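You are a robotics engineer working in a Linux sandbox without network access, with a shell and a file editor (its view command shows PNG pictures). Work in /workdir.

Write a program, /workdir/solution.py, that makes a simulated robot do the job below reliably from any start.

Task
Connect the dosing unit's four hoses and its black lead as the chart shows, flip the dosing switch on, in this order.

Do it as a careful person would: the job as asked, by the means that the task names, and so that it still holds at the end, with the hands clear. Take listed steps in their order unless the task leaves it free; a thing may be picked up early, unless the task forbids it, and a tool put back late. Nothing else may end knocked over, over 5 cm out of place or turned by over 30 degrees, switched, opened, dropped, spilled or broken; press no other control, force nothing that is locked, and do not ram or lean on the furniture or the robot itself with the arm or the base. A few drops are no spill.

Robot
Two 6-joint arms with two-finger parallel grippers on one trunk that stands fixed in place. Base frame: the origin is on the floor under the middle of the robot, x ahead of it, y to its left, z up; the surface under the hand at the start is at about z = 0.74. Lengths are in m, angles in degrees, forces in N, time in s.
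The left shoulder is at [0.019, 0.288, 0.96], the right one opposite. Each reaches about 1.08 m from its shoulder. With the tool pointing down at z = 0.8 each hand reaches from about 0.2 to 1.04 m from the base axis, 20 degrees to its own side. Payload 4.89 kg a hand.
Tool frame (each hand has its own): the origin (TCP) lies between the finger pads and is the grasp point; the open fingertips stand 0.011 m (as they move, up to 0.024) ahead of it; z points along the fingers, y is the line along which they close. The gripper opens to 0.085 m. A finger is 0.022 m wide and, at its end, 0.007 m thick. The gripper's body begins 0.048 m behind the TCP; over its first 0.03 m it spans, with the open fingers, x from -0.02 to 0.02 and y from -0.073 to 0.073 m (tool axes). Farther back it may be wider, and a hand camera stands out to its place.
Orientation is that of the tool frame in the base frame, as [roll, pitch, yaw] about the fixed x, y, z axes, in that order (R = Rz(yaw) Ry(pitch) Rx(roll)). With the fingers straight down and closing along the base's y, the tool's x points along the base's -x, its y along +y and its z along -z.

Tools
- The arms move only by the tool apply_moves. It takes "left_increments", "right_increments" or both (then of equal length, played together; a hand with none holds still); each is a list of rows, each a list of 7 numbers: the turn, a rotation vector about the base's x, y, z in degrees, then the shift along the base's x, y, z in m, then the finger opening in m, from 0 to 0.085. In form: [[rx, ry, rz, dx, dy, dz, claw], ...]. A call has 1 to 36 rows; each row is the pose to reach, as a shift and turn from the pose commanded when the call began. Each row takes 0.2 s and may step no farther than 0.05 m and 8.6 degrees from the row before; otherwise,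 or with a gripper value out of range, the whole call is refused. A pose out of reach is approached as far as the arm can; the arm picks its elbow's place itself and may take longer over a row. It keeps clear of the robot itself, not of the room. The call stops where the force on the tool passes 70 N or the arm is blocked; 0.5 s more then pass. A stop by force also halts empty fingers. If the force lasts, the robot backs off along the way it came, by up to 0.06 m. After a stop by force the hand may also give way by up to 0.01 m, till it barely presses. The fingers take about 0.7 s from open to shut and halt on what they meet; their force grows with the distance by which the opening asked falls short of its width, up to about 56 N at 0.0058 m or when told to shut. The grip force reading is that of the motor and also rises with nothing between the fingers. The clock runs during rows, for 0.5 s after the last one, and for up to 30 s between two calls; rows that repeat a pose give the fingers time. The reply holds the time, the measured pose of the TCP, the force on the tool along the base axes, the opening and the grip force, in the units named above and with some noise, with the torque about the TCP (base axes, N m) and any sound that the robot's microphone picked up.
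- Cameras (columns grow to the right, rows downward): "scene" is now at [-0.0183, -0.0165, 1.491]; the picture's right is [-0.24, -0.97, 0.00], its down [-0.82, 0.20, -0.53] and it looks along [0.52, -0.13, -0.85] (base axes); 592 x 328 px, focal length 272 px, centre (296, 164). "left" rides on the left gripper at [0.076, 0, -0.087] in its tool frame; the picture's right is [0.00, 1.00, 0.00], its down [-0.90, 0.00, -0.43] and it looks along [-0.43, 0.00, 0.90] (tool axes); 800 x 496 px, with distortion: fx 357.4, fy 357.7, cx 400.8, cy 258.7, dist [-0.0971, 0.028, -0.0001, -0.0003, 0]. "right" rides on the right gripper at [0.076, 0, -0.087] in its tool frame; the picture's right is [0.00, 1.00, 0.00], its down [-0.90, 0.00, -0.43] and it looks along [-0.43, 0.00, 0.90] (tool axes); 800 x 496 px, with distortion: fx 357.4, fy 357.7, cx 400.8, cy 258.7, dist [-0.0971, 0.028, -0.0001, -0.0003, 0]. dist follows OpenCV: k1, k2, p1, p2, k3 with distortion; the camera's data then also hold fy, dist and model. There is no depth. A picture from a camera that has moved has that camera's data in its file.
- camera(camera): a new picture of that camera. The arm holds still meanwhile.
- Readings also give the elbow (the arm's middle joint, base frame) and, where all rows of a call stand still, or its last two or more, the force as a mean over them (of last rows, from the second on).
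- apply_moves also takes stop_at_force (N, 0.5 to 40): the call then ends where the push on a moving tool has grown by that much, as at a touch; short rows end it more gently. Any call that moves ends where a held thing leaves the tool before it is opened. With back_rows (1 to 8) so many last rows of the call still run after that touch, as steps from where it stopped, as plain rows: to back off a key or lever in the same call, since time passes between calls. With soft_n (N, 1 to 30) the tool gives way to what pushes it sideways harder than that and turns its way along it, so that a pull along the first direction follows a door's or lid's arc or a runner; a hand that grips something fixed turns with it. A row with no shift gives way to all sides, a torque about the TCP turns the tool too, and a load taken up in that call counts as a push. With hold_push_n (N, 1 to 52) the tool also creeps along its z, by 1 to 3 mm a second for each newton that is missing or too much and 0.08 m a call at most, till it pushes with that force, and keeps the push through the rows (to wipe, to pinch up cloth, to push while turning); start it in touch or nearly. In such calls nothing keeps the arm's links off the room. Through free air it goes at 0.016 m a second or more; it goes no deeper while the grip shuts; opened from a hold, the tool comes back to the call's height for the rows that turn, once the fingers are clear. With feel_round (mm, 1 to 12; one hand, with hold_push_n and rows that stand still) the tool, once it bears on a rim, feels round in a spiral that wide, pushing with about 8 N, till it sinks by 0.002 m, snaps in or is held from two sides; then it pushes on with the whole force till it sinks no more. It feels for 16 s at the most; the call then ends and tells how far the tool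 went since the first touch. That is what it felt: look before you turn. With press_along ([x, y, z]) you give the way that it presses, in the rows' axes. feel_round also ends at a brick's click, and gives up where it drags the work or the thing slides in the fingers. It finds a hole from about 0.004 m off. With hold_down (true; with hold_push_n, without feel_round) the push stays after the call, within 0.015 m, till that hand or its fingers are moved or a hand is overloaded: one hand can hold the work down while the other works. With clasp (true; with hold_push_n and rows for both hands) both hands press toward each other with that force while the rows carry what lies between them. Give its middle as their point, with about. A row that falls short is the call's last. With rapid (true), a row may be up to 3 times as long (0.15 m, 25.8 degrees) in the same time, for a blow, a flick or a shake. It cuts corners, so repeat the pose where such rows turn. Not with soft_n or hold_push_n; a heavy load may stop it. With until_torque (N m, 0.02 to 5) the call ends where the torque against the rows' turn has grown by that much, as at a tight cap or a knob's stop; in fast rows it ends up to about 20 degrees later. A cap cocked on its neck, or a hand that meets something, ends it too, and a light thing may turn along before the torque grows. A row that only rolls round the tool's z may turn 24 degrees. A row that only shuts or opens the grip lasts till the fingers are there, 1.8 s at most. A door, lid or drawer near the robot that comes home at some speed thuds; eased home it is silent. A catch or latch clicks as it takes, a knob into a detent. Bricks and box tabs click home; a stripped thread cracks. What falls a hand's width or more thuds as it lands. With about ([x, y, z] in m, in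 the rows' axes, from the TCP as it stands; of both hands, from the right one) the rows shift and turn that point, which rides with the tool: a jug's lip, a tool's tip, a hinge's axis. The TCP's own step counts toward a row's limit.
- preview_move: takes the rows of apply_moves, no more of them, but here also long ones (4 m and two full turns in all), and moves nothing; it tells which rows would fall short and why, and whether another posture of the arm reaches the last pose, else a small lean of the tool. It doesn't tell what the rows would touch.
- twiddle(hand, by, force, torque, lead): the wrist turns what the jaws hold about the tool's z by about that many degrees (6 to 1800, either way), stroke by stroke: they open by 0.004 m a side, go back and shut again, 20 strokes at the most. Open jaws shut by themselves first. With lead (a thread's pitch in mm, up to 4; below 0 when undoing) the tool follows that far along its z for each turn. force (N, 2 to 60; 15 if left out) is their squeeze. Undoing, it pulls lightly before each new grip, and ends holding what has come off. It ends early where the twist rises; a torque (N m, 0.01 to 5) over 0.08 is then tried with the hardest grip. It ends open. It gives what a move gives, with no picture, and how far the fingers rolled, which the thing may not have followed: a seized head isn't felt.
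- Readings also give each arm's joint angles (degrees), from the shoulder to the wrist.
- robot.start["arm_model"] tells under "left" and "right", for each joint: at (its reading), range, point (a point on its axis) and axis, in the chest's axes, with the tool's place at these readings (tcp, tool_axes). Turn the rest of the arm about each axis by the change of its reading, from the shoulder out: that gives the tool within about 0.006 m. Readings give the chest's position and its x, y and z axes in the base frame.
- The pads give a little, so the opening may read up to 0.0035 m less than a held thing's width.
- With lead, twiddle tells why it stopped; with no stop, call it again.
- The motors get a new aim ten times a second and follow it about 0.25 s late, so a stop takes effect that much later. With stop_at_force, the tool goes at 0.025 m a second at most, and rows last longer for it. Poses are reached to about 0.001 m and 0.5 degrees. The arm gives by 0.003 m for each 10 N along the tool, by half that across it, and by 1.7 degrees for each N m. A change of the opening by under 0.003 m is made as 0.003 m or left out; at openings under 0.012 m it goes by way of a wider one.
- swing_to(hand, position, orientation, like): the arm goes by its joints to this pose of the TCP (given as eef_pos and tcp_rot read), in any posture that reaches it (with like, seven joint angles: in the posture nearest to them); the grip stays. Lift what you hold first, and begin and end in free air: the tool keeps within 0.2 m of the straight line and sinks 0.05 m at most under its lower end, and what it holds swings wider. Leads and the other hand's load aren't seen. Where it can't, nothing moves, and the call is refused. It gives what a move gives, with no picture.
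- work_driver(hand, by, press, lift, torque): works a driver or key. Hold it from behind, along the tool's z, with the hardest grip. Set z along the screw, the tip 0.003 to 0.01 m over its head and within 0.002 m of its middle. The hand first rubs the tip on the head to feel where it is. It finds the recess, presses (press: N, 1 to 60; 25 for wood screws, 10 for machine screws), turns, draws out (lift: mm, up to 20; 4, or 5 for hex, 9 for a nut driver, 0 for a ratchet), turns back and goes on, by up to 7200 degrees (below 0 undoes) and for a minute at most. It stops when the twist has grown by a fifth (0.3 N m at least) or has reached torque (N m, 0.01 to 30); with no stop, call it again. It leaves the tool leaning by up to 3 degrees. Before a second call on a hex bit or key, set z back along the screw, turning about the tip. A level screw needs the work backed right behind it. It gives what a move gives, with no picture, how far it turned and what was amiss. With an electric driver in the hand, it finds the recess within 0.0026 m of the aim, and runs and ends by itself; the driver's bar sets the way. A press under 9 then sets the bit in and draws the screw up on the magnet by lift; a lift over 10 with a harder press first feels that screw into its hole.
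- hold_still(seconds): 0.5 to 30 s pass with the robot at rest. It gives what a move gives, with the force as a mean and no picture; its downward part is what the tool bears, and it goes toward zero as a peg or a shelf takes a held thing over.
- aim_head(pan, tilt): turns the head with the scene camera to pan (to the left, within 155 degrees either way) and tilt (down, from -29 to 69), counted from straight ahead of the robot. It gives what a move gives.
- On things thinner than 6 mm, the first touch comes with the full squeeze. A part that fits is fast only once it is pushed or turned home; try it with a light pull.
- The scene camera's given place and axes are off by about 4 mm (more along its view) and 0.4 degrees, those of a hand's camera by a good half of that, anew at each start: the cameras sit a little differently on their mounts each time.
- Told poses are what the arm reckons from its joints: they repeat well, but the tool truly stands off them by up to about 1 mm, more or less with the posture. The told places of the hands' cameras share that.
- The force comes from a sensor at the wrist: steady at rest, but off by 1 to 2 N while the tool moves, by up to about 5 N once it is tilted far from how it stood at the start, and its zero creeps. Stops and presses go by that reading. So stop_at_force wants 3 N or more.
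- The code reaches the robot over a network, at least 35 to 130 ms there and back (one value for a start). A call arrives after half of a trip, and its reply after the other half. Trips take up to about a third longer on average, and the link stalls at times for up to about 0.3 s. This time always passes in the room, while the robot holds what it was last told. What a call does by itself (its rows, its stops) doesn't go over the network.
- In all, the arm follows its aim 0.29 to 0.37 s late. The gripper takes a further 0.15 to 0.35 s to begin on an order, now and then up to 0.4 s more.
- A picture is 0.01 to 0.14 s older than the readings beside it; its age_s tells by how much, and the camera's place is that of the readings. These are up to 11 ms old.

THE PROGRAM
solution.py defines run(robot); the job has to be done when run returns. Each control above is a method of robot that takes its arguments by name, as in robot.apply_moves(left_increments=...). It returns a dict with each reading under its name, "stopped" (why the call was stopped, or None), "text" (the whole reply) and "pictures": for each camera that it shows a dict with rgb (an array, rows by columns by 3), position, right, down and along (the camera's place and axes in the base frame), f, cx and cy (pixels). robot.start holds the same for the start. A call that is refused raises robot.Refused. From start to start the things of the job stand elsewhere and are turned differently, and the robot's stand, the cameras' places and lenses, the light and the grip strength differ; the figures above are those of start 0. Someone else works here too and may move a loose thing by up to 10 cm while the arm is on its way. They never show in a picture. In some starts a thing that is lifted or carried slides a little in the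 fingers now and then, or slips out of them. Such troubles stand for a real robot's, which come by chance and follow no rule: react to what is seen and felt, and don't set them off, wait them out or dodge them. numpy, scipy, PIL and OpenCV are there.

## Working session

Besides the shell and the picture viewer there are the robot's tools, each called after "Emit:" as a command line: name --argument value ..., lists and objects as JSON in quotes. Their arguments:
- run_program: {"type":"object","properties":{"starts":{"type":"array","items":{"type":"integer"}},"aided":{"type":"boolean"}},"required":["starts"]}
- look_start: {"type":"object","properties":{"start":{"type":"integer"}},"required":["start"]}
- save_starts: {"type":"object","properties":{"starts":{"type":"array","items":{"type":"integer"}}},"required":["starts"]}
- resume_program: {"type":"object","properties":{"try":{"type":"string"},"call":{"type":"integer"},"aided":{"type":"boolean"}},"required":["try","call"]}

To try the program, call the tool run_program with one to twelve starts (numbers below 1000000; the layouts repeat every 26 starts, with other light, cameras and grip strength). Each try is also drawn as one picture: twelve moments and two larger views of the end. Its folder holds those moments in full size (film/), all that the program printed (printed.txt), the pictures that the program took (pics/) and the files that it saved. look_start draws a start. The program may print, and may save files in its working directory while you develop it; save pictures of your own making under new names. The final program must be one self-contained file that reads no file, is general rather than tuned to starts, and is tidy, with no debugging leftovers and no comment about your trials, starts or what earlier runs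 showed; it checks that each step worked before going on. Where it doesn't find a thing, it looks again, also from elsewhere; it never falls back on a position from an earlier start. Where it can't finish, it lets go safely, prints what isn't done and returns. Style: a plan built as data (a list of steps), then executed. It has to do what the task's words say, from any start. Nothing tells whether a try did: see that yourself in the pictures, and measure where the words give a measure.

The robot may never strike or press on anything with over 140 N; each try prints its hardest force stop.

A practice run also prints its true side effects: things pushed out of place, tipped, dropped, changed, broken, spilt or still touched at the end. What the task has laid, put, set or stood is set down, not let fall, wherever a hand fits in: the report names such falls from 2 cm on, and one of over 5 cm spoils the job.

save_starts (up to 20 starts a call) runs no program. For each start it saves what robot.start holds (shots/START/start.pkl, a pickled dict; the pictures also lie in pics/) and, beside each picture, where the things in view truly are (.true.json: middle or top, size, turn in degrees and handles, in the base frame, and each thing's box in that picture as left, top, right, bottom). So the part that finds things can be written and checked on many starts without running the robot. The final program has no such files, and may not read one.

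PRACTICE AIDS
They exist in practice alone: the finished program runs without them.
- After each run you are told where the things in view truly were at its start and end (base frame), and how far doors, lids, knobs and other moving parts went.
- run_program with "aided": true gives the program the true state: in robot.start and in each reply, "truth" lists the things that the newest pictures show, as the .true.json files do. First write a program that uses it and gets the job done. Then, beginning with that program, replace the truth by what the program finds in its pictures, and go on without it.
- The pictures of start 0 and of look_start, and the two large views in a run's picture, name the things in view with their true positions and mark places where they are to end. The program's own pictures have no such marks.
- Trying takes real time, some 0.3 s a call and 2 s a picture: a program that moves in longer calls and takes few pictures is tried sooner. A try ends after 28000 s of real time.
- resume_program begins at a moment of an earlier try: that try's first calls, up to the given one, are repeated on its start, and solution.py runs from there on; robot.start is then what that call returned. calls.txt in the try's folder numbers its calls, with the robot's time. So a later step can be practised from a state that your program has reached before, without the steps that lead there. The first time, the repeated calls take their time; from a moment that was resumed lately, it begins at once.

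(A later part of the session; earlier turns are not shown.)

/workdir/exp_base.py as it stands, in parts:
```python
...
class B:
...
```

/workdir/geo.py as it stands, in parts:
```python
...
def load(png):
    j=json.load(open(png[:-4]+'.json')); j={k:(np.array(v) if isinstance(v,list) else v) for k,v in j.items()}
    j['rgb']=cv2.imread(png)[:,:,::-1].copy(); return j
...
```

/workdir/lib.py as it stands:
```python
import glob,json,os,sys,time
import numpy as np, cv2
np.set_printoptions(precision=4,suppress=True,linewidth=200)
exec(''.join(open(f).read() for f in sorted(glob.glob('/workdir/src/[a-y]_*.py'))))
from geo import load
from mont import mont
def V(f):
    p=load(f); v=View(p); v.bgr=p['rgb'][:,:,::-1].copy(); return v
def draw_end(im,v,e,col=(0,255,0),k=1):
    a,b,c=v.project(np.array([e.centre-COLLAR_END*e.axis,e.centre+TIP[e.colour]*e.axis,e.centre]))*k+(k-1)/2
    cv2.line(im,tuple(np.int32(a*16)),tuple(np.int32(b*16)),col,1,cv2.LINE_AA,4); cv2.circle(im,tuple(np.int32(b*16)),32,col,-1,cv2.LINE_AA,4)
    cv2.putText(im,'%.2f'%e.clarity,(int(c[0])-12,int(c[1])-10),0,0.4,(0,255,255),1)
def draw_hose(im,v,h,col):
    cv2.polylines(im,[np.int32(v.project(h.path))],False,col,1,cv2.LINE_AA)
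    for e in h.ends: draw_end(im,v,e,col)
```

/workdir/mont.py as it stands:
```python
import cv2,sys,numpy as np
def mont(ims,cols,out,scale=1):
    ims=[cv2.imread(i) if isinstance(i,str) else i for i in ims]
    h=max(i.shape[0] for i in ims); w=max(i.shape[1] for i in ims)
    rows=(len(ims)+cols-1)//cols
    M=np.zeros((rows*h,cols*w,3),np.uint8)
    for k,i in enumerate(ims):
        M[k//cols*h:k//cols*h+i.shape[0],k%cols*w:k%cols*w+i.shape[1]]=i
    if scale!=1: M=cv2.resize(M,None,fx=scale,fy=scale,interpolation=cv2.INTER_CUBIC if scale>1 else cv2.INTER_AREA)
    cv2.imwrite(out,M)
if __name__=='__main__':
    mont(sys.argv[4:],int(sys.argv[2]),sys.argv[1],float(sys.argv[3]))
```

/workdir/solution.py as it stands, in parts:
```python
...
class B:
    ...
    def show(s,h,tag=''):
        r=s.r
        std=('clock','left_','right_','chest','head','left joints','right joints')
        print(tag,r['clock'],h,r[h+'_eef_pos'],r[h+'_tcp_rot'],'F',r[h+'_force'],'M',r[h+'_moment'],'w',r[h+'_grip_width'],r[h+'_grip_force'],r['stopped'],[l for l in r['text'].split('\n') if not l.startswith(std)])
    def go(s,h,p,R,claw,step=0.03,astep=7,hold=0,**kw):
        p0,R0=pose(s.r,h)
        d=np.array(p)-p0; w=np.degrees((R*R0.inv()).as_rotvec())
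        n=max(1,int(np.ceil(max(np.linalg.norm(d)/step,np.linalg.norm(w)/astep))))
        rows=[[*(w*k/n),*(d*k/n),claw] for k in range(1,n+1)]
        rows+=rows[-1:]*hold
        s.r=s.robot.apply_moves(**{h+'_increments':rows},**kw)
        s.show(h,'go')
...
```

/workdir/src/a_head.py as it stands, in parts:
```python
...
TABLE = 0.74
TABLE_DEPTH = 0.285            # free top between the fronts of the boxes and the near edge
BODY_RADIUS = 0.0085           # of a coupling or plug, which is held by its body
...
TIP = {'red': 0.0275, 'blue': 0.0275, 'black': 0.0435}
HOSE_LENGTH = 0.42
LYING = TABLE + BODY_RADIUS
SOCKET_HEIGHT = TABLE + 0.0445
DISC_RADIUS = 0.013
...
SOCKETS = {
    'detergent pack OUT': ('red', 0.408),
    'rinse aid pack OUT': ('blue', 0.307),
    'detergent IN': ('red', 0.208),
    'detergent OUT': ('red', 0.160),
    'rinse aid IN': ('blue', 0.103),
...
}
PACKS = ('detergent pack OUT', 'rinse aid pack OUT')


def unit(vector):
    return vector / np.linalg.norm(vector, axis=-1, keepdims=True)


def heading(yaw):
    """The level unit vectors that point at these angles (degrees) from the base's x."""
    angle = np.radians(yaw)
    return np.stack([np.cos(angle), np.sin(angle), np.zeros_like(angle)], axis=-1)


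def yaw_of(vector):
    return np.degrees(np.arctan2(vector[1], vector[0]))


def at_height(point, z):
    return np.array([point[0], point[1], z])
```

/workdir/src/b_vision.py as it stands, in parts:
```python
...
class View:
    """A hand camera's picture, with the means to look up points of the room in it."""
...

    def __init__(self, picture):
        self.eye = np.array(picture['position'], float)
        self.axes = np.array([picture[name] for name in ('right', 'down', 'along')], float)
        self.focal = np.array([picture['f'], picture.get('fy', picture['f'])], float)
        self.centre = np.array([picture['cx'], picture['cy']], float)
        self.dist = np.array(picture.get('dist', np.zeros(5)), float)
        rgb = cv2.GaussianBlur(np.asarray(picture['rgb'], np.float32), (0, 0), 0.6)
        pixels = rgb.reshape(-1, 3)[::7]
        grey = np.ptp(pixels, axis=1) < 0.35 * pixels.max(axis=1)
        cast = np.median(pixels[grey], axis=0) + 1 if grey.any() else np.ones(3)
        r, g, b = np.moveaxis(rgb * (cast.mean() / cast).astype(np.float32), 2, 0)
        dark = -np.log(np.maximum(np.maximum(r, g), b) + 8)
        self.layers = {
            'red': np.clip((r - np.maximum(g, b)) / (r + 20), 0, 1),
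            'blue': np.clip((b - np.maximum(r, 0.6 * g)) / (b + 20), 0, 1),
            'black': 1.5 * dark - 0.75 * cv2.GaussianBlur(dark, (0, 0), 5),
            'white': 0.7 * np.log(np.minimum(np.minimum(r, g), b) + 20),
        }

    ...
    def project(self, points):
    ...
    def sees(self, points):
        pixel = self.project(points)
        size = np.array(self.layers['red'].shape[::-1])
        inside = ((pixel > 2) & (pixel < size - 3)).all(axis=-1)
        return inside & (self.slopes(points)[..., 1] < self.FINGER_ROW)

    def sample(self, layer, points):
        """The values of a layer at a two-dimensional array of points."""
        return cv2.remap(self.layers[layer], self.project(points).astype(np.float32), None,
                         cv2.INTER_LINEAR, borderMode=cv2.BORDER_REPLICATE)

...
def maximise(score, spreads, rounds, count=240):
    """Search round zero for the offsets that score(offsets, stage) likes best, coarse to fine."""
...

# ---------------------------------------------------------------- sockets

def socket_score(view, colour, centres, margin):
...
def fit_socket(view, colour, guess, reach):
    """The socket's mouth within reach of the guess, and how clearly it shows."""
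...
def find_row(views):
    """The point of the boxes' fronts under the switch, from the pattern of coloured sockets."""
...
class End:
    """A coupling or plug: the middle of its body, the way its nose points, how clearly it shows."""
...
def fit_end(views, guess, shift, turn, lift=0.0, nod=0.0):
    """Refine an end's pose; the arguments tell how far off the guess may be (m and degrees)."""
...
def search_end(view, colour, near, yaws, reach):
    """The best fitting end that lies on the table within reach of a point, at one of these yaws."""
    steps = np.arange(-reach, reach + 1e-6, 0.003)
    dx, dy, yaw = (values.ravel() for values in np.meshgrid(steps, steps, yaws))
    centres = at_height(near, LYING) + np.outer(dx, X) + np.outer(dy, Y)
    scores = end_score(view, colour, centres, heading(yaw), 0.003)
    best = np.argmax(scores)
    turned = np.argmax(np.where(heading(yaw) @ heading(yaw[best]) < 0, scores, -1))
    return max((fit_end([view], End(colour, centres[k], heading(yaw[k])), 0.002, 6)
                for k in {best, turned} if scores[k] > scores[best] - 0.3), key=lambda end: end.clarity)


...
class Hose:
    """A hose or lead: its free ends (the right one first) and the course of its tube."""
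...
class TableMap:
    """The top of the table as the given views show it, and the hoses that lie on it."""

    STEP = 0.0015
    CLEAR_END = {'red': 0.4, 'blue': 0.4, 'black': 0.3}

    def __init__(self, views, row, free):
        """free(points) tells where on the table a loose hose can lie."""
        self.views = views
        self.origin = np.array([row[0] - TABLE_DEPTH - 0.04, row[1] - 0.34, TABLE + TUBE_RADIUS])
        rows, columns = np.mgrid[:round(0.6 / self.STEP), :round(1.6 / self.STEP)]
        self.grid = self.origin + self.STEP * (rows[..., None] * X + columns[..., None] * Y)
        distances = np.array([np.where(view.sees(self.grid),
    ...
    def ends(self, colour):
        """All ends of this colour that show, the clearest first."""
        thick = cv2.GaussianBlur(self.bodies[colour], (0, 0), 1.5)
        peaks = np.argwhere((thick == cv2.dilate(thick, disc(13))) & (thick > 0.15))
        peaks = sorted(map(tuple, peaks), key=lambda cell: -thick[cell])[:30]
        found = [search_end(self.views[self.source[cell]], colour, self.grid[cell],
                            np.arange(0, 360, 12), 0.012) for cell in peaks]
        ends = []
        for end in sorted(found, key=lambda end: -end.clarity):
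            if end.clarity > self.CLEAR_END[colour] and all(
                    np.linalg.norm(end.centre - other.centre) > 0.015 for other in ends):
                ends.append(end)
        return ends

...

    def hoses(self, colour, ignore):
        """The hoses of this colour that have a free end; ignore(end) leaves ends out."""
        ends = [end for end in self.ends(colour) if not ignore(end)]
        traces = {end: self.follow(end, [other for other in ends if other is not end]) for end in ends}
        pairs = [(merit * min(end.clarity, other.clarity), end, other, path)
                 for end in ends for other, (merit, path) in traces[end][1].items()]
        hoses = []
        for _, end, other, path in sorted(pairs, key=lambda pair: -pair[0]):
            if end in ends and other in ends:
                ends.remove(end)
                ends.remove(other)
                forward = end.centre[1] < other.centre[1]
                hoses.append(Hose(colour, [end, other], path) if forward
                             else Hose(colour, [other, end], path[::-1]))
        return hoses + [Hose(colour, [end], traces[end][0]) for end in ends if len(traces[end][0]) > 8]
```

View /workdir/v/a.png

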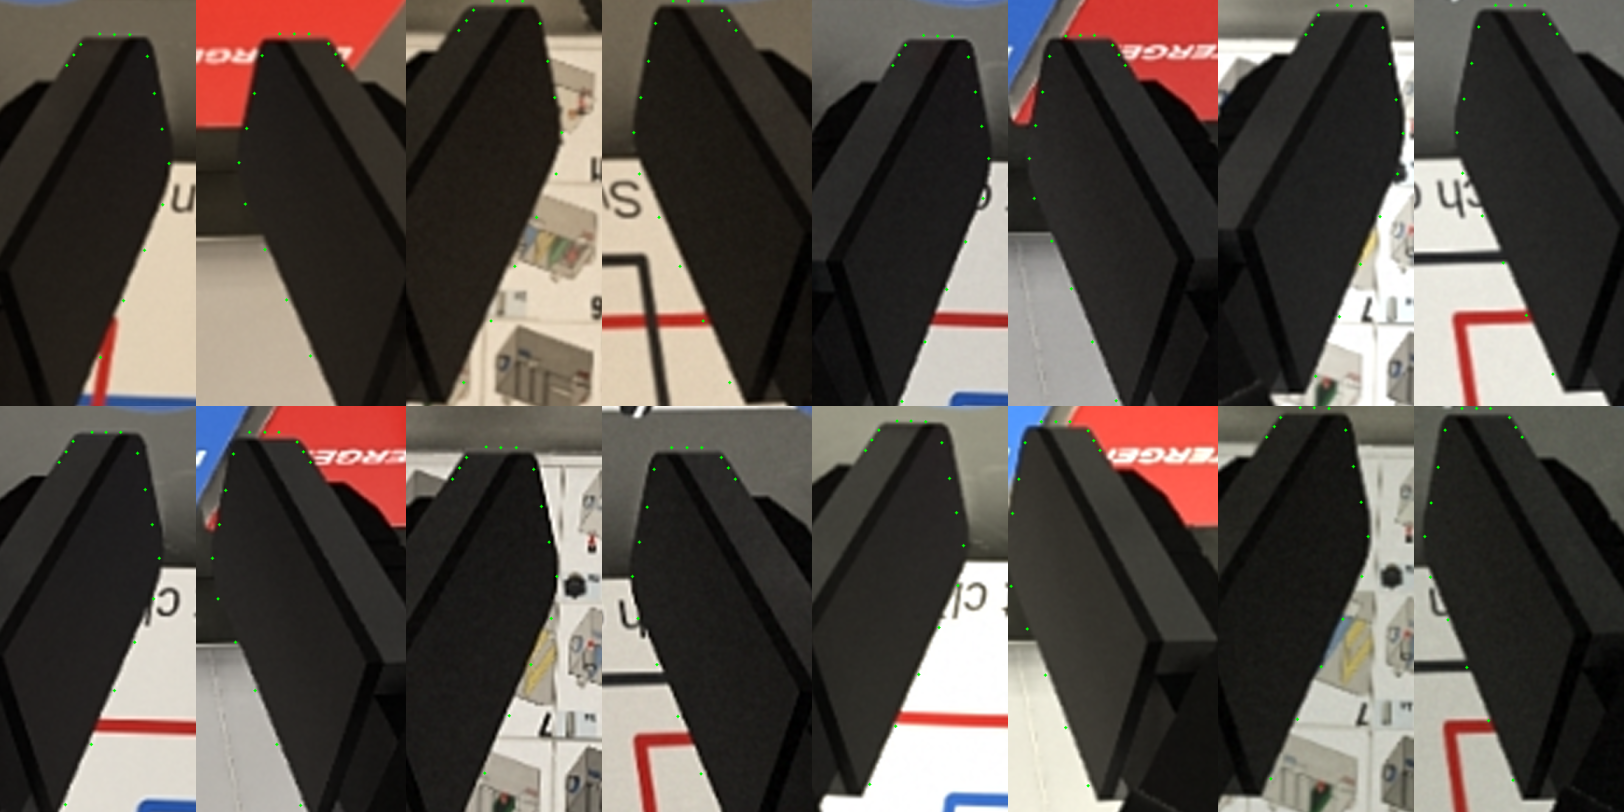

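```bash
cd /workdir; cat > t3.py <<'E'
from lib import *
import pickle
def finger_edges(half):
    pts=[];outs=[]
    tip,w,th=0.011,0.0105,0.007
    for sd in (-1,1):
        for y in (half+0.002,half+0.0035,half+0.005): pts.append((w,sd*y,tip-0.0003)); outs.append((0.8,0,0.6))
        for x in np.linspace(-0.007,0.007,4): pts.append((x,sd*half,tip)); outs.append((0,-sd*0.9,0.45))
        for z in np.linspace(-0.022,0.007,5): pts.append((-w,sd*half,z)); outs.append((-0.6,-sd*0.8,0))
        for z in (0.005,0.007,0.009): pts.append((w,sd*(half+th),z)); outs.append((0.3,sd*0.95,0))
    return np.array(pts),np.array(outs)
def cal(vs,mount):
    P,O=finger_edges(0.0425); fr=[]
    for v in vs:
        R=v.axes.T@mount[1]; fr.append((v.eye-R@mount[0],R))
    def score(off,stage):
        m=0.003+stage*(0.0005-0.003); t=0
        for v,(p,R) in zip(vs,fr):
            Q=p+(P[None]-off[:,None])@R.T; o=O@R.T
            t=t+np.tanh((v.sample('black',Q-m*o)-v.sample('black',Q+m*o))/1.5).mean(1)
        return t/len(vs)
    off,q=maximise(score,[0.002,0.002,0.003],8)
    return off,q,fr[-1][1]
def mount(s,h):
    st=pickle.load(open(f'shots/{s%26}/start.pkl','rb')); v=V(f'runs/010_start{s}/pics/000_{h}.png')
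    R=Rotation.from_euler('xyz',st[h+'_tcp_rot'],degrees=True).as_matrix()
    return R.T@(v.eye-st[h+'_eef_pos']), v.axes@R
if __name__=='__main__':
  A=[];B=[]
  for s in range(26,38):
    d=f'runs/010_start{s}'; T=json.load(open(d+'/truth.json')); sw=np.array([t['pivot'] for t in T if 'pivot' in t][0])
    out=[]
    for h in('left','right'):
        F=sorted(glob.glob(d+f'/pics/*_{h}.png')); mt=mount(s,h); vs=[V(f) for f in F[:2]]
        off,q,R=cal(vs,mt); v=vs[1]
        n,(c,u)=list(SOCKETS.items())[2 if h=='left' else 7]; g=at_height(sw-[0.061,0,0]+u*Y,SOCKET_HEIGHT)
        a=fit_socket(v,c,g,0.01)[0]-g; v.eye=v.eye+R@off; b=fit_socket(v,c,g,0.01)[0]-g; A.append(a);B.append(b)
        out.append('%s off %s %.2f %s->%s'%(np.round(mt[0]*1e3,1),np.round(off*1e3,1),q,np.round(a[:2]*1e3,1),np.round(b[:2]*1e3,1)))
    print(s,' '.join(out))
  print(np.mean(A,0),np.std(A,0),np.mean(B,0),np.std(B,0))
E
python3 t3.py
```

```text
26 [  83.4   24.7 -114.9] off [3.2 5.5 1. ] 0.17 [1.  2.7]->[-3.5  8.7] [51.4 42.2 10.8] off [ -1.   -2.7 -23.8] 0.24 [-5.7 -1.6]->[ 3.3 -4.6]
27 [  8.9  70.2 -16.6] off [ 9.7 -0.2 -3.3] 0.07 [2.1 1.6]->[-9.   1.4] [  79.8   -7.6 -167.1] off [-0.6 18.2  1.4] 0.05 [-3.3  2.5]->[1.6 6. ]
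28 [144.9 -57.3 -93.7] off [ 0.6 -1.1 -0.9] 0.04 [4.8 0.3]->[ 4.4 -0.8] [  -9.8   18.7 -117.1] off [ 1.7  4.4 -2.1] 0.10 [ 5.2 -0.5]->[3.8 4. ]
29 [143.6 -74.6 -87.3] off [ 2.4  2.2 19.4] 0.15 [0.  0.6]->[-9.8  4.5] [ 193.5    9.2 -147.1] off [ 2.  -5.1  2.1] 0.08 [-2.9 -1.8]->[-6.1 -7.3]
30 [-45.3  78.8 -37.1] off [-0.7 -1.7 -5.5] -0.00 [0.6 1.7]->[ 3.4 -0.5] [ 146.5   61.5 -140.1] off [-0.1 -0.7  0.5] 0.13 [-0.7  0.8]->[-0.8  0. ]
31 [ 171.3 -147.2 -146.4] off [-2.   5.7 -1.1] 0.02 [ 2.6 -2. ]->[5.8 3.8] [ -2.2  19.7 -23.2] off [ 6.9  1.7 -3.1] 0.01 [2.7 2.8]->[-4.9  4.4]
32 [ 164.9   -7.2 -155.1] off [-2.3  2.   6.2] 0.04 [3.5 0.4]->[4.1 2.8] [ -60.2 -146.8    4.9] off [-2.9  0.9 -1.2] 0.00 [3.3 0.3]->[7.4 1.5]
33 [ 77.1   8.3 -47.3] off [-3.5 -5.8  3.9] 0.13 [6.4 1.1]->[ 9.4 -4.6] [-10.5 -69.3 -99.4] off [ -0.2  -6.4 -16.5] 0.10 [ 0.3 -1.6]->[ 6.2 -5.9]
34 [121.8 -33.5 -60.2] off [ 2.6  2.9 -1.1] 0.14 [-1.8 -1.8]->[-4.8  1.1] [-30.6 -38.7 -19. ] off [ 4.3  3.4 -5.5] 0.00 [-1.2 -3.3]->[-3.7  0.6]
35 [ 64.3 -26.7 -53.6] off [-2.8 -3.9  5.7] 0.05 [-1.   2.6]->[-0.3 -1.7] [ -84.7 -134.9  -19.6] off [-2.9  0.9 -1.2] 0.00 [ 1.1 -0.2]->[5.6 1.4]
36 [ 68.6 -20.3 -87.9] off [ 0.2 -0.1  6.9] 0.10 [-1.   0.3]->[-3.6  0.7] [-69.6 -58.5 -75.8] off [-3.2  1.4  7.2] 0.04 [1.6 0.5]->[3.  1.1]
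37 [ 99.6  53.8 -24.7] off [-7.2  7.2 -2.6] 0.09 [ 3.1 -0.6]->[13.2  7. ] [ 66.3  28.6 -74.9] off [-3.5 -1.2 -0.9] 0.07 [0.6 1.1]->[5.4 0.6]
[0.0009 0.0002 0.    ] [0.0028 0.0016 0.    ] [0.0013 0.001  0.    ] [0.0058 0.0039 0.    ]
```

```bash
cd /workdir; cat > t4.py <<'E'
from t3 import *
A=[];B=[];O=[]
for s in range(26):
    st=pickle.load(open(f'shots/{s}/start.pkl','rb')); out=[]
    for h in('left','right'):
        v=View(st['pictures'][h]); R=Rotation.from_euler('xyz',st[h+'_tcp_rot'],degrees=True).as_matrix()
        mt=R.T@(v.eye-st[h+'_eef_pos']), v.axes@R
        off,q,_=cal([v],mt); T=json.load(open(f'shots/{s}/pics/000_{h}.true.json'))
        a=[];b=[];e0=v.eye.copy()
        for t in T:
            if 'coupling' in t['name'] and v.sees(np.array(t['centre'])) and v.project(np.array(t['centre']))[1]>25:
                c=t['name'].split()[0]
                for L,eye in((a,e0),(b,e0+R@off)):
                    v.eye=eye; e=search_end(v,c,np.array(t['centre']),np.arange(0,360,12),0.009)
                    if e.clarity>0.6: L.append(e.centre+0.002*e.axis-t['centre'])
        if q>0.3: O.append(off)
        if a and b and q>0.3: A.append(np.mean(a,0)); B.append(np.mean(b,0))
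        out.append('%s off %s %.2f'%(np.round(mt[0]*1e3,1),np.round(off*1e3,1),q))
    if s<8: print(s,' '.join(out))
print(len(A),np.mean(A,0),np.std(A,0),np.mean(B,0),np.std(B,0)); print(len(O),np.mean(O,0),np.std(O,0))
E
python3 t4.py
```

```text
Traceback (most recent call last):
  File "/workdir/t4.py", line 11, in <module>
    if 'coupling' in t['name'] and v.sees(np.array(t['centre'])) and v.project(np.array(t['centre']))[1]>25:
                     ~^^^^^^^^
TypeError: string indices must be integers, not 'str'
```

```bash
cd /workdir; sed -i "s/        a=\[\];b=\[\];e0/        T=T if isinstance(T,list) else T['things']\n        a=[];b=[];e0/" t4.py; python3 t4.py
```

```text
0 [ 77.3  -0.3 -87.1] off [-0.1  1.6  1.2] 0.42 [ 76.1  -0.9 -87.2] off [-2.6 -0.4  0.7] 0.55
1 [ 74.6  -2.  -86.9] off [0.6 2.  2.7] 0.35 [ 74.3  -0.3 -87.3] off [ 3.5  3.1 -2.2] 0.52
2 [ 75.7  -1.5 -87.2] off [ 0.9  0.5 -0.5] 0.37 [ 74.8  -0.5 -87.3] off [ 2.9  0.1 -2.1] 0.70
3 [ 78.4   1.3 -86.5] off [-2.3 -0.6 -5.4] 0.41 [ 76.8  -0.2 -87.4] off [ 0.7  0.1 -1.7] 0.52
4 [ 77.7  -0.8 -87.1] off [-4.   0.6  3.1] 0.37 [ 76.3  -1.2 -87.4] off [-0.5  1.9 -1.9] 0.57
5 [ 74.    0.4 -87.2] off [1.3 0.3 3.5] 0.43 [ 75.1   0.8 -87.1] off [ 0.9 -3.7  1. ] 0.59
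6 [ 77.5  -0.2 -87.1] off [-2.6  0.4  4. ] 0.31 [ 76.4  -1.  -87.3] off [-1.7  0.1  1.7] 0.35
7 [ 75.1   1.3 -86.9] off [ 2.  -0.3  1. ] 0.41 [ 76.    0.8 -87.4] off [-0.7  0.9  2.2] 0.57
52 [-0.0008 -0.0011  0.0003] [0.0028 0.0029 0.0002] [-0.0014 -0.0004  0.0003] [0.0018 0.002  0.0002]
52 [0.0006 0.0008 0.0009] [0.0017 0.0019 0.0025]
```

```bash
cd /workdir; grep -E "^(fb|bias)" runs/008_start0/printed.txt | cut -c1-190 | head -24; grep -h -E "None|stop" runs/009_start0/printed.txt | grep -v "None \[\]" | cut -c1-420 | head -8
```

```text
bias [-0.92 -1.12 -0.37] [ 0.16 -0.14  0.07]
fb 28.2 left [0.4627, 0.0449, 0.8033] [179.7, 20.2, -179.6] F [-1.5, -1.0, -0.3] M [0.13, -0.19, 0.06] w 0.0168 56.0 None []
fb 29.2 left [0.4647, 0.0456, 0.8033] [-179.7, 20.6, -179.9] F [-1.1, -1.3, -0.4] M [0.16, -0.13, 0.08] w 0.0168 56.2 None []
fb 30.2 left [0.4664, 0.0451, 0.8029] [179.6, 20.2, 179.8] F [-1.0, -1.1, -0.2] M [0.13, -0.11, 0.07] w 0.0168 55.5 None []
fb 31.2 left [0.4686, 0.0457, 0.8031] [-179.8, 20.0, 180.0] F [-1.3, -1.3, -0.1] M [0.16, -0.15, 0.08] w 0.0168 55.6 None []
fb 32.1 left [0.4704, 0.0452, 0.8029] [-179.7, 20.5, -179.9] F [-1.7, -1.0, -0.7] M [0.14, -0.09, 0.07] w 0.0168 56.2 None []
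fb 33.1 left [0.4708, 0.0454, 0.8029] [179.8, 20.2, 179.8] F [-7.4, -2.0, 0.7] M [0.11, -0.06, 0.03] w 0.0168 55.6 None []
fb 34.1 left [0.4719, 0.0449, 0.8031] [179.8, 20.1, 179.8] F [-10.5, -1.1, 1.2] M [0.1, -0.01, 0.04] w 0.0168 55.7 None []
fb 35.1 left [0.4726, 0.0449, 0.803] [179.8, 20.1, -179.8] F [-13.3, -0.2, 1.2] M [0.11, 0.03, 0.06] w 0.0168 56.2 None []
fb 36.0 left [0.4756, 0.0453, 0.803] [-179.5, 20.5, 179.9] F [-9.2, -0.9, 0.1] M [0.11, 0.0, 0.04] w 0.0168 55.4 None []
fb 37.0 left [0.4762, 0.0447, 0.8032] [179.9, 20.1, -179.9] F [-15.0, -0.1, 1.5] M [0.18, 0.05, 0.1] w 0.0168 55.2 None []
fb 38.1 left [0.4765, 0.0448, 0.8034] [179.9, 19.7, -180.0] F [-18.3, -1.3, 0.1] M [0.15, 0.15, 0.06] w 0.0168 55.6 None []
fb 39.0 left [0.4767, 0.0448, 0.803] [179.7, 20.4, 179.8] F [-21.6, -0.5, 1.4] M [0.17, 0.16, 0.09] w 0.0168 55.8 None []
fb 40.0 left [0.4776, 0.0452, 0.8032] [-179.7, 19.9, 179.8] F [-26.6, -1.4, 1.2] M [0.16, 0.24, 0.04] w 0.0168 55.2 None []
fb 41.0 left [0.4781, 0.0448, 0.8029] [179.8, 20.2, -180.0] F [-30.7, -1.1, 1.4] M [0.16, 0.34, 0.06] w 0.0168 55.5 None []
fb 42.1 left [0.4801, 0.045, 0.8026] [-180.0, 20.3, 180.0] F [-30.5, -0.9, 3.2] M [0.07, 0.41, -0.01] w 0.0168 55.3 None []
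fb 43.0 left [0.4832, 0.045, 0.8029] [-179.9, 20.4, 180.0] F [-26.4, -1.7, 0.0] M [0.15, 0.44, 0.04] w 0.0168 55.7 None ['heard: snap']
go 34.9 right [0.5643, -0.164, 0.8748] [-179.9, 0.0, 180.0] F [-0.1, 0.4, 0.3] M [-0.02, -0.02, 0.0] w 0.03 0.1 stopped in row 11 (right hand): the force on the tool changed by as much as was asked; the commanded pose now lies on the row's line, as far along as the tool got ["stopped in row 11 (right hand): the force on the tool changed by as much as was asked; the commanded pose now lies on the row's line, as far al
 48.4 right [0.5648, -0.1649, 0.8776] [-179.5, 0.9, -97.9] F [0.9, -1.2, 1.3] M [0.42, -0.04, 0.05] w 0.0119 56.0 stopped in row 1 (right hand): the force on the tool passed its limit at 92 N (the readings are from after the stop); the commanded pose is now the measured one ['stops so far: 1, the hardest at 92 N', 'stopped in row 1 (right hand): the force on the tool passed its limit at 92 N (the readings are from af
 49.5 right [0.5649, -0.165, 0.8776] [-179.5, 0.8, -90.1] F [-1.4, -0.5, 4.4] M [0.07, 0.12, -0.04] w 0.0119 55.2 None ['heard: click', 'stops so far: 1, the hardest at 92 N']
rel 50.9 right [0.5645, -0.1649, 0.877] [-179.0, 0.6, -90.1] F [-1.0, 0.1, -0.5] M [0.0, -0.02, -0.02] w 0.0297 0.0 None ['stops so far: 1, the hardest at 92 N']
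rel 52.3 right [0.5643, -0.165, 0.9366] [-179.1, 0.5, -90.0] F [-0.4, 0.1, -0.1] M [0.0, -0.06, -0.01] w 0.0297 0.1 None ['stops so far: 1, the hardest at 92 N']
```

```bash
cd /workdir/src; python3 - <<'E'
s=open('b_vision.py').read()
s=s.replace('''    def __init__(self, picture):
        self.eye = np.array(picture['position'], float)
''','''    def __init__(self, picture, shift=0.0):
        self.eye = np.array(picture['position'], float) + shift
''')
s=s.replace('''# ---------------------------------------------------------------- sockets
''','''def camera_shift(sightings):
    """How far a camera sits off its told place (tool axes), from where its open fingers show."""
    tip, half, gap, thick = 0.011, 0.0105, WIDE_OPEN / 2, 0.007
    edges = []
    for way in (-1, 1):
        edges += [(half, way * (gap + y), tip - 0.0003, 0.8, 0, 0.6) for y in (0.002, 0.0035, 0.005)]
        edges += [(x, way * gap, tip, 0, -0.9 * way, 0.45) for x in np.linspace(-0.007, 0.007, 4)]
        edges += [(-half, way * gap, z, -0.6, -0.8 * way, 0) for z in np.linspace(-0.022, 0.007, 5)]
        edges += [(half, way * (gap + thick), z, 0.3, 0.95 * way, 0) for z in (0.005, 0.007, 0.009)]
    points, outward = np.split(np.array(edges), 2, axis=1)

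    def score(offsets, stage):
        margin = (0.003 - 0.0025 * stage) * outward
        steps = [view.sample('black', pose.to_base(points - offsets[:, None] - margin))
                 - view.sample('black', pose.to_base(points - offsets[:, None] + margin))
                 for view, pose in sightings]
        return np.tanh(np.array(steps) / 1.5).mean(axis=(0, 2))

    shift, clarity = maximise(score, [0.002, 0.002, 0.003], 8)
    return shift if clarity > 0.25 and np.linalg.norm(shift) < 0.012 else np.zeros(3)


# ---------------------------------------------------------------- sockets
''')
open('b_vision.py','w').write(s)
s=open('a_head.py').read()
s=s.replace('''PACKS = ('detergent pack OUT', 'rinse aid pack OUT')
''','''PACKS = ('detergent pack OUT', 'rinse aid pack OUT')

# The hands.
HANDS = ('left', 'right')
WIDE_OPEN = 0.085
AJAR = 0.03
TILT = 23.0                    # lean away from the nose that keeps the gripper off the tall packs
SEAT = np.array([-0.0029, 0.0, 0.0218])       # the middle of a held body, in tool axes
NOSE = np.array([-np.cos(np.radians(TILT)), 0.0, np.sin(np.radians(TILT))])
TRAVEL_HEIGHT = TABLE + 0.21


class Trouble(Exception):
    """A step has not worked out; the job looks again and tries anew."""
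''')
open('a_head.py','w').write(s)
E
cat > c_motion.py <<'E'


# ---------------------------------------------------------------- the arms

@dataclass(eq=False)
class Pose:
    """A tool pose. The fingers point down, tilted toward the yaw, and close across it."""
    position: np.ndarray
    yaw: float = 0.0
    tilt: float = 0.0
    roll: float = 0.0

    @property
    def turn(self):
        return (Rotation.from_euler('ZYX', [self.yaw, -self.tilt, self.roll], degrees=True)
                * Rotation.from_euler('y', 180, degrees=True))

    @property
    def angles(self):
        return np.array([self.yaw, self.tilt, self.roll])

    def to_base(self, points):
        return self.position + points @ self.turn.as_matrix().T

    def to_tool(self, points):
        return (points - self.position) @ self.turn.as_matrix()

    def shifted(self, shift):
        return Pose(self.position + shift, *self.angles)

    def raised_to(self, z):
        return Pose(at_height(self.position, z), *self.angles)

    def toward(self, other, part):
        return Pose(self.position + part * (other.position - self.position),
                    *(self.angles + part * (other.angles - self.angles)))


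def holding(centre, yaw, pitch=0.0, seat=SEAT):
    """The tool pose at which a held end has its body at this centre and points this way."""
    pose = Pose(np.zeros(3), yaw, TILT + pitch)
    return pose.shifted(centre - pose.to_base(seat))


class Arms:
    """Both arms, moved by absolute poses, with their latest readings."""

    def __init__(self, robot):
        self.robot = robot
        self.state = robot.start
        self.opening = {hand: min(self.width(hand), WIDE_OPEN) for hand in HANDS}
        self.camera_shift = {hand: np.zeros(3) for hand in HANDS}
        self.base = {hand: np.array(robot.start['arm_model'][hand]['point'][0]) for hand in HANDS}
        self.heard = []

    def pose(self, hand):
        turn = (Rotation.from_euler('xyz', self.state[hand + '_tcp_rot'], degrees=True)
                * Rotation.from_euler('y', 180, degrees=True))
        yaw, pitch, roll = turn.as_euler('ZYX', degrees=True)
        return Pose(np.array(self.state[hand + '_eef_pos'], float), yaw, -pitch, roll)

    def width(self, hand):
        return self.state[hand + '_grip_width']

    def force(self, hand):
        return np.array(self.state.get(hand + '_mean force', self.state[hand + '_force']), float)

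    def reaches(self, hand, pose):
        wrist = pose.to_base(-0.242 * Z)
        return 0.255 < np.linalg.norm((wrist - self.base[hand])[:2]) < 0.89

    def look(self, hand):
        picture = self.robot.camera(camera=hand)['pictures'][hand]
        return View(picture, self.pose(hand).turn.apply(self.camera_shift[hand]))

    def play(self, rows, **options):
        """One call of apply_moves; rows holds each moving hand's turns and shifts."""
        increments = {hand + '_increments': [[*map(float, row), self.opening[hand]] for row in steps]
                      for hand, steps in rows.items()}
        self.state = self.robot.apply_moves(**increments, **options)
        self.heard += [line for line in self.state['text'].splitlines() if line.startswith('heard:')]
        return not self.state['stopped']

    def rows_to(self, hand, poses):
        start = self.pose(hand)
        back = start.turn.inv()
        return [[*(pose.turn * back).as_rotvec(degrees=True), *(pose.position - start.position)]
                for pose in poses]

    def follow(self, paths, pace=0.04, **options):
        """Move each hand through its poses, leg by leg together. Tells whether nothing stopped it."""
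        tracks = {hand: [self.pose(hand)] for hand in paths}
        for leg in range(max(map(len, paths.values()))):
            legs = {hand: (tracks[hand][-1], path[min(leg, len(path) - 1)]) for hand, path in paths.items()}
            count = int(max(max(np.linalg.norm(goal.position - start.position) / pace,
                                np.linalg.norm(goal.angles - start.angles) / 7)
                            for start, goal in legs.values())) + 1
            for hand, (start, goal) in legs.items():
                tracks[hand] += [start.toward(goal, (k + 1) / count) for k in range(count)]
        tracks = {hand: track[1:] + track[-1:] for hand, track in tracks.items()}
        while any(tracks.values()):
            count = min(next((k for k, pose in enumerate(track[:36])
                              if np.linalg.norm(pose.angles - self.pose(hand).angles) > 120), 36)
                        for hand, track in tracks.items())
            if not self.play({hand: self.rows_to(hand, track[:count]) for hand, track in tracks.items()},
                             **options):
                return False
            tracks = {hand: track[count:] for hand, track in tracks.items()}
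        return True

    def move(self, paths, pace=0.04):
        """Like follow, through what should be free air: not to arrive is a trouble."""
        free = self.follow(paths, pace)
        for hand, path in paths.items():
            if not free or np.linalg.norm(self.pose(hand).position - path[-1].position) > 0.008:
                raise Trouble(f'the {hand} hand did not get where it was sent')

    def travel(self, goals):
        """Take empty hands to their goals, over everything that stands on the table."""
        paths = {}
        for hand, goal in goals.items():
            start = self.pose(hand)
            paths[hand] = [start.raised_to(max(start.position[2], TRAVEL_HEIGHT)),
                           goal.raised_to(max(goal.position[2], TRAVEL_HEIGHT)), goal]
        self.move(paths, 0.045)

    def grip(self, hands, opening):
        self.opening.update(dict.fromkeys(hands, opening))
        self.play({hand: [[0] * 6] for hand in hands})
E
cat > d_job.py <<'E'


# ---------------------------------------------------------------- the job

class Job:
    def __init__(self, robot):
        self.arms = Arms(robot)
        self.row = None
        self.plugged = {}
        self.lanes = [0.58, 0.515, 0.45, 0.385, 0.32]

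    def spot(self, left, out, z=LYING):
        """The point so far to the left of the switch and so far out from the boxes' fronts."""
        return at_height(self.row + left * Y - out * X, z)

    def rest(self, hand):
        return Pose(np.array([0.40, -0.50 if hand == 'right' else 0.50, TABLE + 0.29]))

    def find_unit(self):
        arms = self.arms
        sightings = {hand: [(View(arms.state['pictures'][hand]), arms.pose(hand))] for hand in HANDS}
        arms.opening.update(dict.fromkeys(HANDS, WIDE_OPEN))
        arms.travel({'left': Pose(np.array([0.36, 0.12, TABLE + 0.29]), 0, 25),
                     'right': Pose(np.array([0.36, -0.25, TABLE + 0.29]), 0, 25)})
        views = {hand: arms.look(hand) for hand in HANDS}
        for hand in HANDS:
            arms.camera_shift[hand] = camera_shift(sightings[hand] + [(views[hand], arms.pose(hand))])
            views[hand].eye += arms.pose(hand).turn.apply(arms.camera_shift[hand])
        self.row = find_row(list(views.values()))
        found = [fit_socket(views['left' if left > 0 else 'right'], colour, self.row + left * Y, 0.01)[0] - left * Y
                 for name, (colour, left) in SOCKETS.items() if name not in PACKS]
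        self.row = np.median(found, axis=0)
        log('row', self.row, arms.camera_shift)

    def on_table(self, points):
        left, out = points[..., 1] - self.row[1], self.row[0] - points[..., 0]
        return ((out > 0.008) | (left > 0.47)) & (out < TABLE_DEPTH + 0.015) & (left > -0.285)

    def survey(self, lefts, colours=tuple(TIP)):
        views = []
        for left in lefts:
            x = self.row[0] - 0.074 if left < 0.6 else 0.53
            self.arms.travel({'right': self.rest('right'),
                              'left': Pose(np.array([x, self.row[1] + left, TABLE + 0.29]), 0, -12)})
            views.append(self.arms.look('left'))
        table = TableMap(views, self.row, self.on_table)
        hoses = table.hoses(colours, self.is_plugged)
        draw(table, hoses)
        return hoses

    def is_plugged(self, end):
        return self.row[0] - end.centre[0] < 0.035 and abs(yaw_of(end.axis)) < 20

    def take(self, ends):
        arms = self.arms
        arms.opening.update(dict.fromkeys(ends, AJAR))
        arms.travel({hand: holding(end.centre + 0.06 * Z, yaw_of(end.axis)) for hand, end in ends.items()})
        goals = {}
        for hand, end in ends.items():
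            seen = search_end(arms.look(hand), end.colour, end.centre,
                              yaw_of(end.axis) + np.arange(-24, 25, 6), 0.015)
            log('take', hand, end, seen)
            if seen.clarity < 0.4:
                raise Trouble('the end is not where it lay')
            goals[hand] = holding(seen.centre, yaw_of(seen.axis))
        arms.move({hand: [goal.shifted(0.02 * Z)] for hand, goal in goals.items()}, 0.025)
        arms.follow({hand: [goal] for hand, goal in goals.items()}, 0.005, stop_at_force=6)
        for hand, goal in goals.items():
            log('down', hand, arms.pose(hand).position - goal.position)
        arms.grip(ends, 0.0)
        for hand in ends:
            if abs(arms.width(hand) - 2 * BODY_RADIUS) > 0.0025:
                raise Trouble('the fingers missed the end')

    def lay_down(self, hand):
        arms = self.arms
        pose = arms.pose(hand)
        arms.follow({hand: [holding(at_height(pose.to_base(SEAT), LYING + 0.0005), pose.yaw)]}, 0.005,
                    stop_at_force=6)
        arms.grip([hand], AJAR)

    def park(self, hose):
        arms = self.arms
        self.take({'left': hose.ends[-1]})
        lane = self.lanes.pop(0)
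        start = arms.pose('left').shifted(0.025 * Z)
        gate = min(lane + 0.005, self.row[0] - 0.09)
        left = max(start.position[1] - self.row[1] + 0.12, 0.6)
        z = LYING + 0.025
        arms.move({'left': [start, holding(np.array([gate, self.row[1] + left, z]), 90),
                            holding(np.array([lane, self.row[1] + 0.85, z]), 90),
                            holding(np.array([lane, self.row[1] + 1.2, z - 0.015]), 90)]}, 0.03)
        self.lay_down('left')

    def lay_out(self, hose):
        arms = self.arms
        self.take({'left': hose.ends[0]})
        start = arms.pose('left').shifted(0.04 * Z)
        out = min(0.2, self.row[0] - 0.32)
        arms.move({'left': [start, holding(self.spot(0.5, out, LYING + 0.05), -90),
                            holding(self.spot(0.22, 0.21, LYING + 0.05), -90),
                            holding(self.spot(0.13, 0.22, LYING + 0.01), -90)]}, 0.03)
        self.lay_down('left')

    def carry(self, colour, sockets):
        arms = self.arms
        mouths = {hand: self.spot(SOCKETS[name][1], 0, SOCKET_HEIGHT) for hand, name in sockets.items()}
        way = {'left': 1, 'right': -1}
        high = SOCKET_HEIGHT + 0.08
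        start = {hand: arms.pose(hand) for hand in HANDS}
        middle = np.mean([pose.to_base(SEAT) for pose in start.values()], axis=0)
        goal = at_height(np.mean(list(mouths.values()), axis=0) - (TIP[colour] + 0.022) * X, high)
        paths = {hand: [holding(at_height(start[hand].to_base(SEAT) - 0.012 * way[hand] * Y, high), start[hand].yaw)]
                 for hand in HANDS}
        for part in (0.33, 0.67, 1.0):
            angle = 90 * part
            half = 0.5 * 0.45 * np.sin(np.radians(angle)) / np.radians(angle)
            centre = at_height(middle + part * (goal - middle), high) - 0.04 * X * part
            for hand in HANDS:
                paths[hand].append(holding(centre + way[hand] * half * Y, way[hand] * (90 - angle)))
        for hand in HANDS:
            paths[hand].append(holding(at_height(goal + way[hand] * 0.145 * Y, high), 0))
        arms.move(paths, 0.03)
        seats = {}
        for hand in HANDS:
            view, pose = arms.look(hand), arms.pose(hand)
            mouths[hand], clarity = fit_socket(view, colour, mouths[hand], 0.012)
            guess = End(colour, pose.to_base(SEAT), pose.turn.apply(NOSE))
            for args in ((0.002, 1, 0, 0), (0.002, 1, 0.002, 3)):
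                end = fit_end([view], guess, *args)
                log('held', hand, (end.centre - guess.centre) * 1000, np.degrees(end.axis - guess.axis), end.clarity)
            seats[hand] = SEAT
            log('socket', hand, mouths[hand] - self.spot(SOCKETS[sockets[hand]][1], 0, SOCKET_HEIGHT), clarity)
        front = {hand: holding(mouths[hand] - (TIP[colour] + 0.006) * X, 0, 0, seats[hand]) for hand in HANDS}
        arms.move({hand: [front[hand].shifted(-0.012 * X + 0.02 * Z), front[hand].shifted(-0.004 * X)] for hand in HANDS}, 0.015)
        arms.move({hand: [front[hand]] for hand in HANDS})
        return front

    def push_home(self, hand, colour, front):
        arms = self.arms
        arms.play({hand: [[0] * 6] * 2})
        zero = arms.force(hand)
        arms.heard.clear()
        for _ in range(40):
            pose, force = arms.pose(hand), arms.force(hand) - zero
            tip = pose.to_base(SEAT + TIP[colour] * NOSE)
            log('push', hand, (tip - front.to_base(SEAT + TIP[colour] * NOSE) - 0.006 * X) * 1000, force, pose.angles, arms.heard)
            if arms.heard or -force[0] > 45:
                break
            turn = Rotation.from_rotvec(0.7 * (front.turn * pose.turn.inv()).as_rotvec())
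            lever = pose.position - tip
            shift = np.array([0.002, 0.6 * force[1] / 6700, 0.6 * force[2] / 4000]) + turn.apply(lever) - lever
            arms.play({hand: [[*turn.as_rotvec(degrees=True), *shift]]})
        for _ in range(4):
            pose, force = arms.pose(hand), arms.force(hand) - zero
            log('ease', hand, pose.position - front.position, force, pose.angles)
            if force[0] > -5:
                break
            turn = Rotation.from_rotvec(0.7 * (front.turn * pose.turn.inv()).as_rotvec())
            arms.play({hand: [[*turn.as_rotvec(degrees=True), (force[0] + 2) / 5000, 0, 0]]})
        arms.grip([hand], AJAR)
E
python3 - <<'E'
s=open('b_vision.py').read()
a=s.index('    def hoses(self, colour, ignore):'); 
s=s[:a]+'''    def hoses(self, colours, ignore):
        """The hoses of these colours that have a free end; ignore(end) leaves ends out."""
        ends = {colour: self.ends(colour) for colour in ('red', 'blue')}
        if 'black' in colours:
            ends['black'] = [plug for plug in self.ends('black') if all(
                np.linalg.norm(plug.centre - end.centre - part * end.axis) > 0.0135
                for end in ends['red'] + ends['blue'] for part in (-0.03, -0.015, 0, 0.015))][:6]
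        return [hose for colour in colours for hose in self.join(
            [end for end in ends[colour] if not ignore(end)])[:HOSE_COUNT[colour]]]

    def join(self, ends):
        """Pair ends of one colour up by their tubes; the surest hoses come first."""
        traces = {end: self.follow(end, [other for other in ends if other is not end]) for end in ends}
        pairs = [(merit * end.clarity * other.clarity, end, other, path)
                 for end in ends for other, (merit, path) in traces[end][1].items()]
        hoses = []
        for _, end, other, path in sorted(pairs, key=lambda pair: -pair[0]):
            if end in ends and other in ends:
                ends = [left for left in ends if left not in (end, other)]
                forward = end.centre[1] < other.centre[1]
                hoses.append(Hose(end.colour, [end, other], path) if forward
                             else Hose(end.colour, [other, end], path[::-1]))
        return hoses + [Hose(end.colour, [end], traces[end][0]) for end in ends
                        if end.clarity > 0.65 and len(traces[end][0]) > 8]
'''
s=s.replace("CLEAR_END = {'red': 0.4, 'blue': 0.4, 'black': 0.3}","CLEAR_END = 0.45").replace("self.CLEAR_END[colour]","self.CLEAR_END")
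a=s.index('        found = [search_end(self.views[self.source'); b=s.index('        ends = []\n')
s=s[:a]+'''        found = [search_end(view, colour, self.grid[cell], np.arange(0, 360, 12), 0.012)
                 for cell in peaks for view in self.views if view.sees(self.grid[cell])]
'''+s[b:]
s=s.replace('''    turned = np.argmax(np.where(heading(yaw) @''','''    if scores[best] < 0.35:
        return End(colour, centres[best], heading(yaw[best]))
    turned = np.argmax(np.where(heading(yaw) @''')
s=s.replace("key=lambda cell: -thick[cell])[:30]","key=lambda cell: -thick[cell])[:16]")
open('b_vision.py','w').write(s)
s=open('a_head.py').read()
s=s.replace("HOSE_LENGTH = 0.42\n","HOSE_LENGTH = 0.42\nHOSE_COUNT = {'red': 2, 'blue': 2, 'black': 1}\n")
open('a_head.py','w').write(s)
E
cat > z_dev.py <<'E'


import time as _time
np.set_printoptions(precision=4, suppress=True, linewidth=250)
_LOG = []
def log(*a):
    with open('log.txt', 'a') as f:
        f.write(' '.join(str(x) for x in a) + '\n')
_N = [0]
def draw(table, hoses):
    im = np.zeros(table.grid.shape[:2] + (3,), np.uint8)
    for k, v in enumerate(table.views):
        part = cv2.remap(v.rgb, v.project(table.grid).astype(np.float32), None, cv2.INTER_LINEAR)
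        im[(table.source == k) & v.sees(table.grid)] = part[(table.source == k) & v.sees(table.grid)]
    im = np.ascontiguousarray(im[:, :, ::-1])
    px = lambda P: np.int32((np.atleast_2d(P) - table.origin)[:, 1::-1] / table.STEP)
    for k, h in enumerate(hoses):
        col = [(0, 255, 0), (255, 0, 255), (0, 255, 255), (255, 255, 0), (0, 140, 255)][k % 5]
        cv2.polylines(im, [px(h.path)], False, col, 1)
        for e in h.ends:
            a, b = px(np.array([e.centre, e.centre + 0.035 * e.axis]))
            cv2.arrowedLine(im, tuple(map(int, a)), tuple(map(int, b)), col, 1)
            cv2.putText(im, '%.2f' % e.clarity, (int(a[0]) - 10, int(a[1]) - 9), 0, 0.35, col, 1)
    _N[0] += 1
    cv2.imwrite('map%02d.png' % _N[0], im)
    log('map', _N[0], [(h.colour, [(np.round(e.centre[:2], 3).tolist(), round(yaw_of(e.axis))) for e in h.ends]) for h in hoses])
_init = View.__init__
def _vinit(self, picture, shift=0.0):
    _init(self, picture, shift); self.rgb = np.asarray(picture['rgb'])
View.__init__ = _vinit
class Spy:
    def __init__(s, robot):
        s.robot = robot; s.start = robot.start; s.Refused = robot.Refused; s.n = 0; s.t0 = _time.time()
    def __getattr__(s, name):
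        def call(**kw):
            s.n += 1
            r = getattr(s.robot, name)(**kw)
            if name == 'camera':
                log('#%d camera %s' % (s.n, kw['camera'])); return r
            hands = [h for h in HANDS if h + '_increments' in kw] or HANDS
            extra = [l for l in r['text'].split('\n') if l.startswith(('heard', 'stop'))]
            log('#%d t%.1f rt%.0f' % (s.n, r['clock'], _time.time() - s.t0), *['%s %s %s F%s w%s' % (h[0], r[h + '_eef_pos'], r[h + '_tcp_rot'], r[h + '_force'], r[h + '_grip_width']) for h in hands], *[e[:110] for e in extra])
            return r
        return call
E
cat > ../exp1.py <<'E'
def run(robot):
    robot=Spy(robot)
    j=Job(robot); j.find_unit()
    H=j.survey([0.0,0.33])
    for k in range(4):
        H=[h for h in H if len(h.ends)==2 and j.row[0]-h.ends[1].centre[0]>0.075 and h.ends[0].centre[1]<j.row[1]+0.4]
        if not H: break
        h=min(H,key=lambda h:h.ends[1].centre[0]); j.park(h)
        H=j.survey([0.95,0.15])
    print('done',robot.n,j.arms.state['clock'],_time.time()-robot.t0)
E
cat > ../build.sh <<'E'
#!/bin/bash
cd /workdir; cat src/[a-y]_*.py src/z_dev.py $1 > solution.py; python3 -m py_compile solution.py && wc -l solution.py
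E
chmod +x ../build.sh; ../build.sh exp1.py
```

```text
776 solution.py
```

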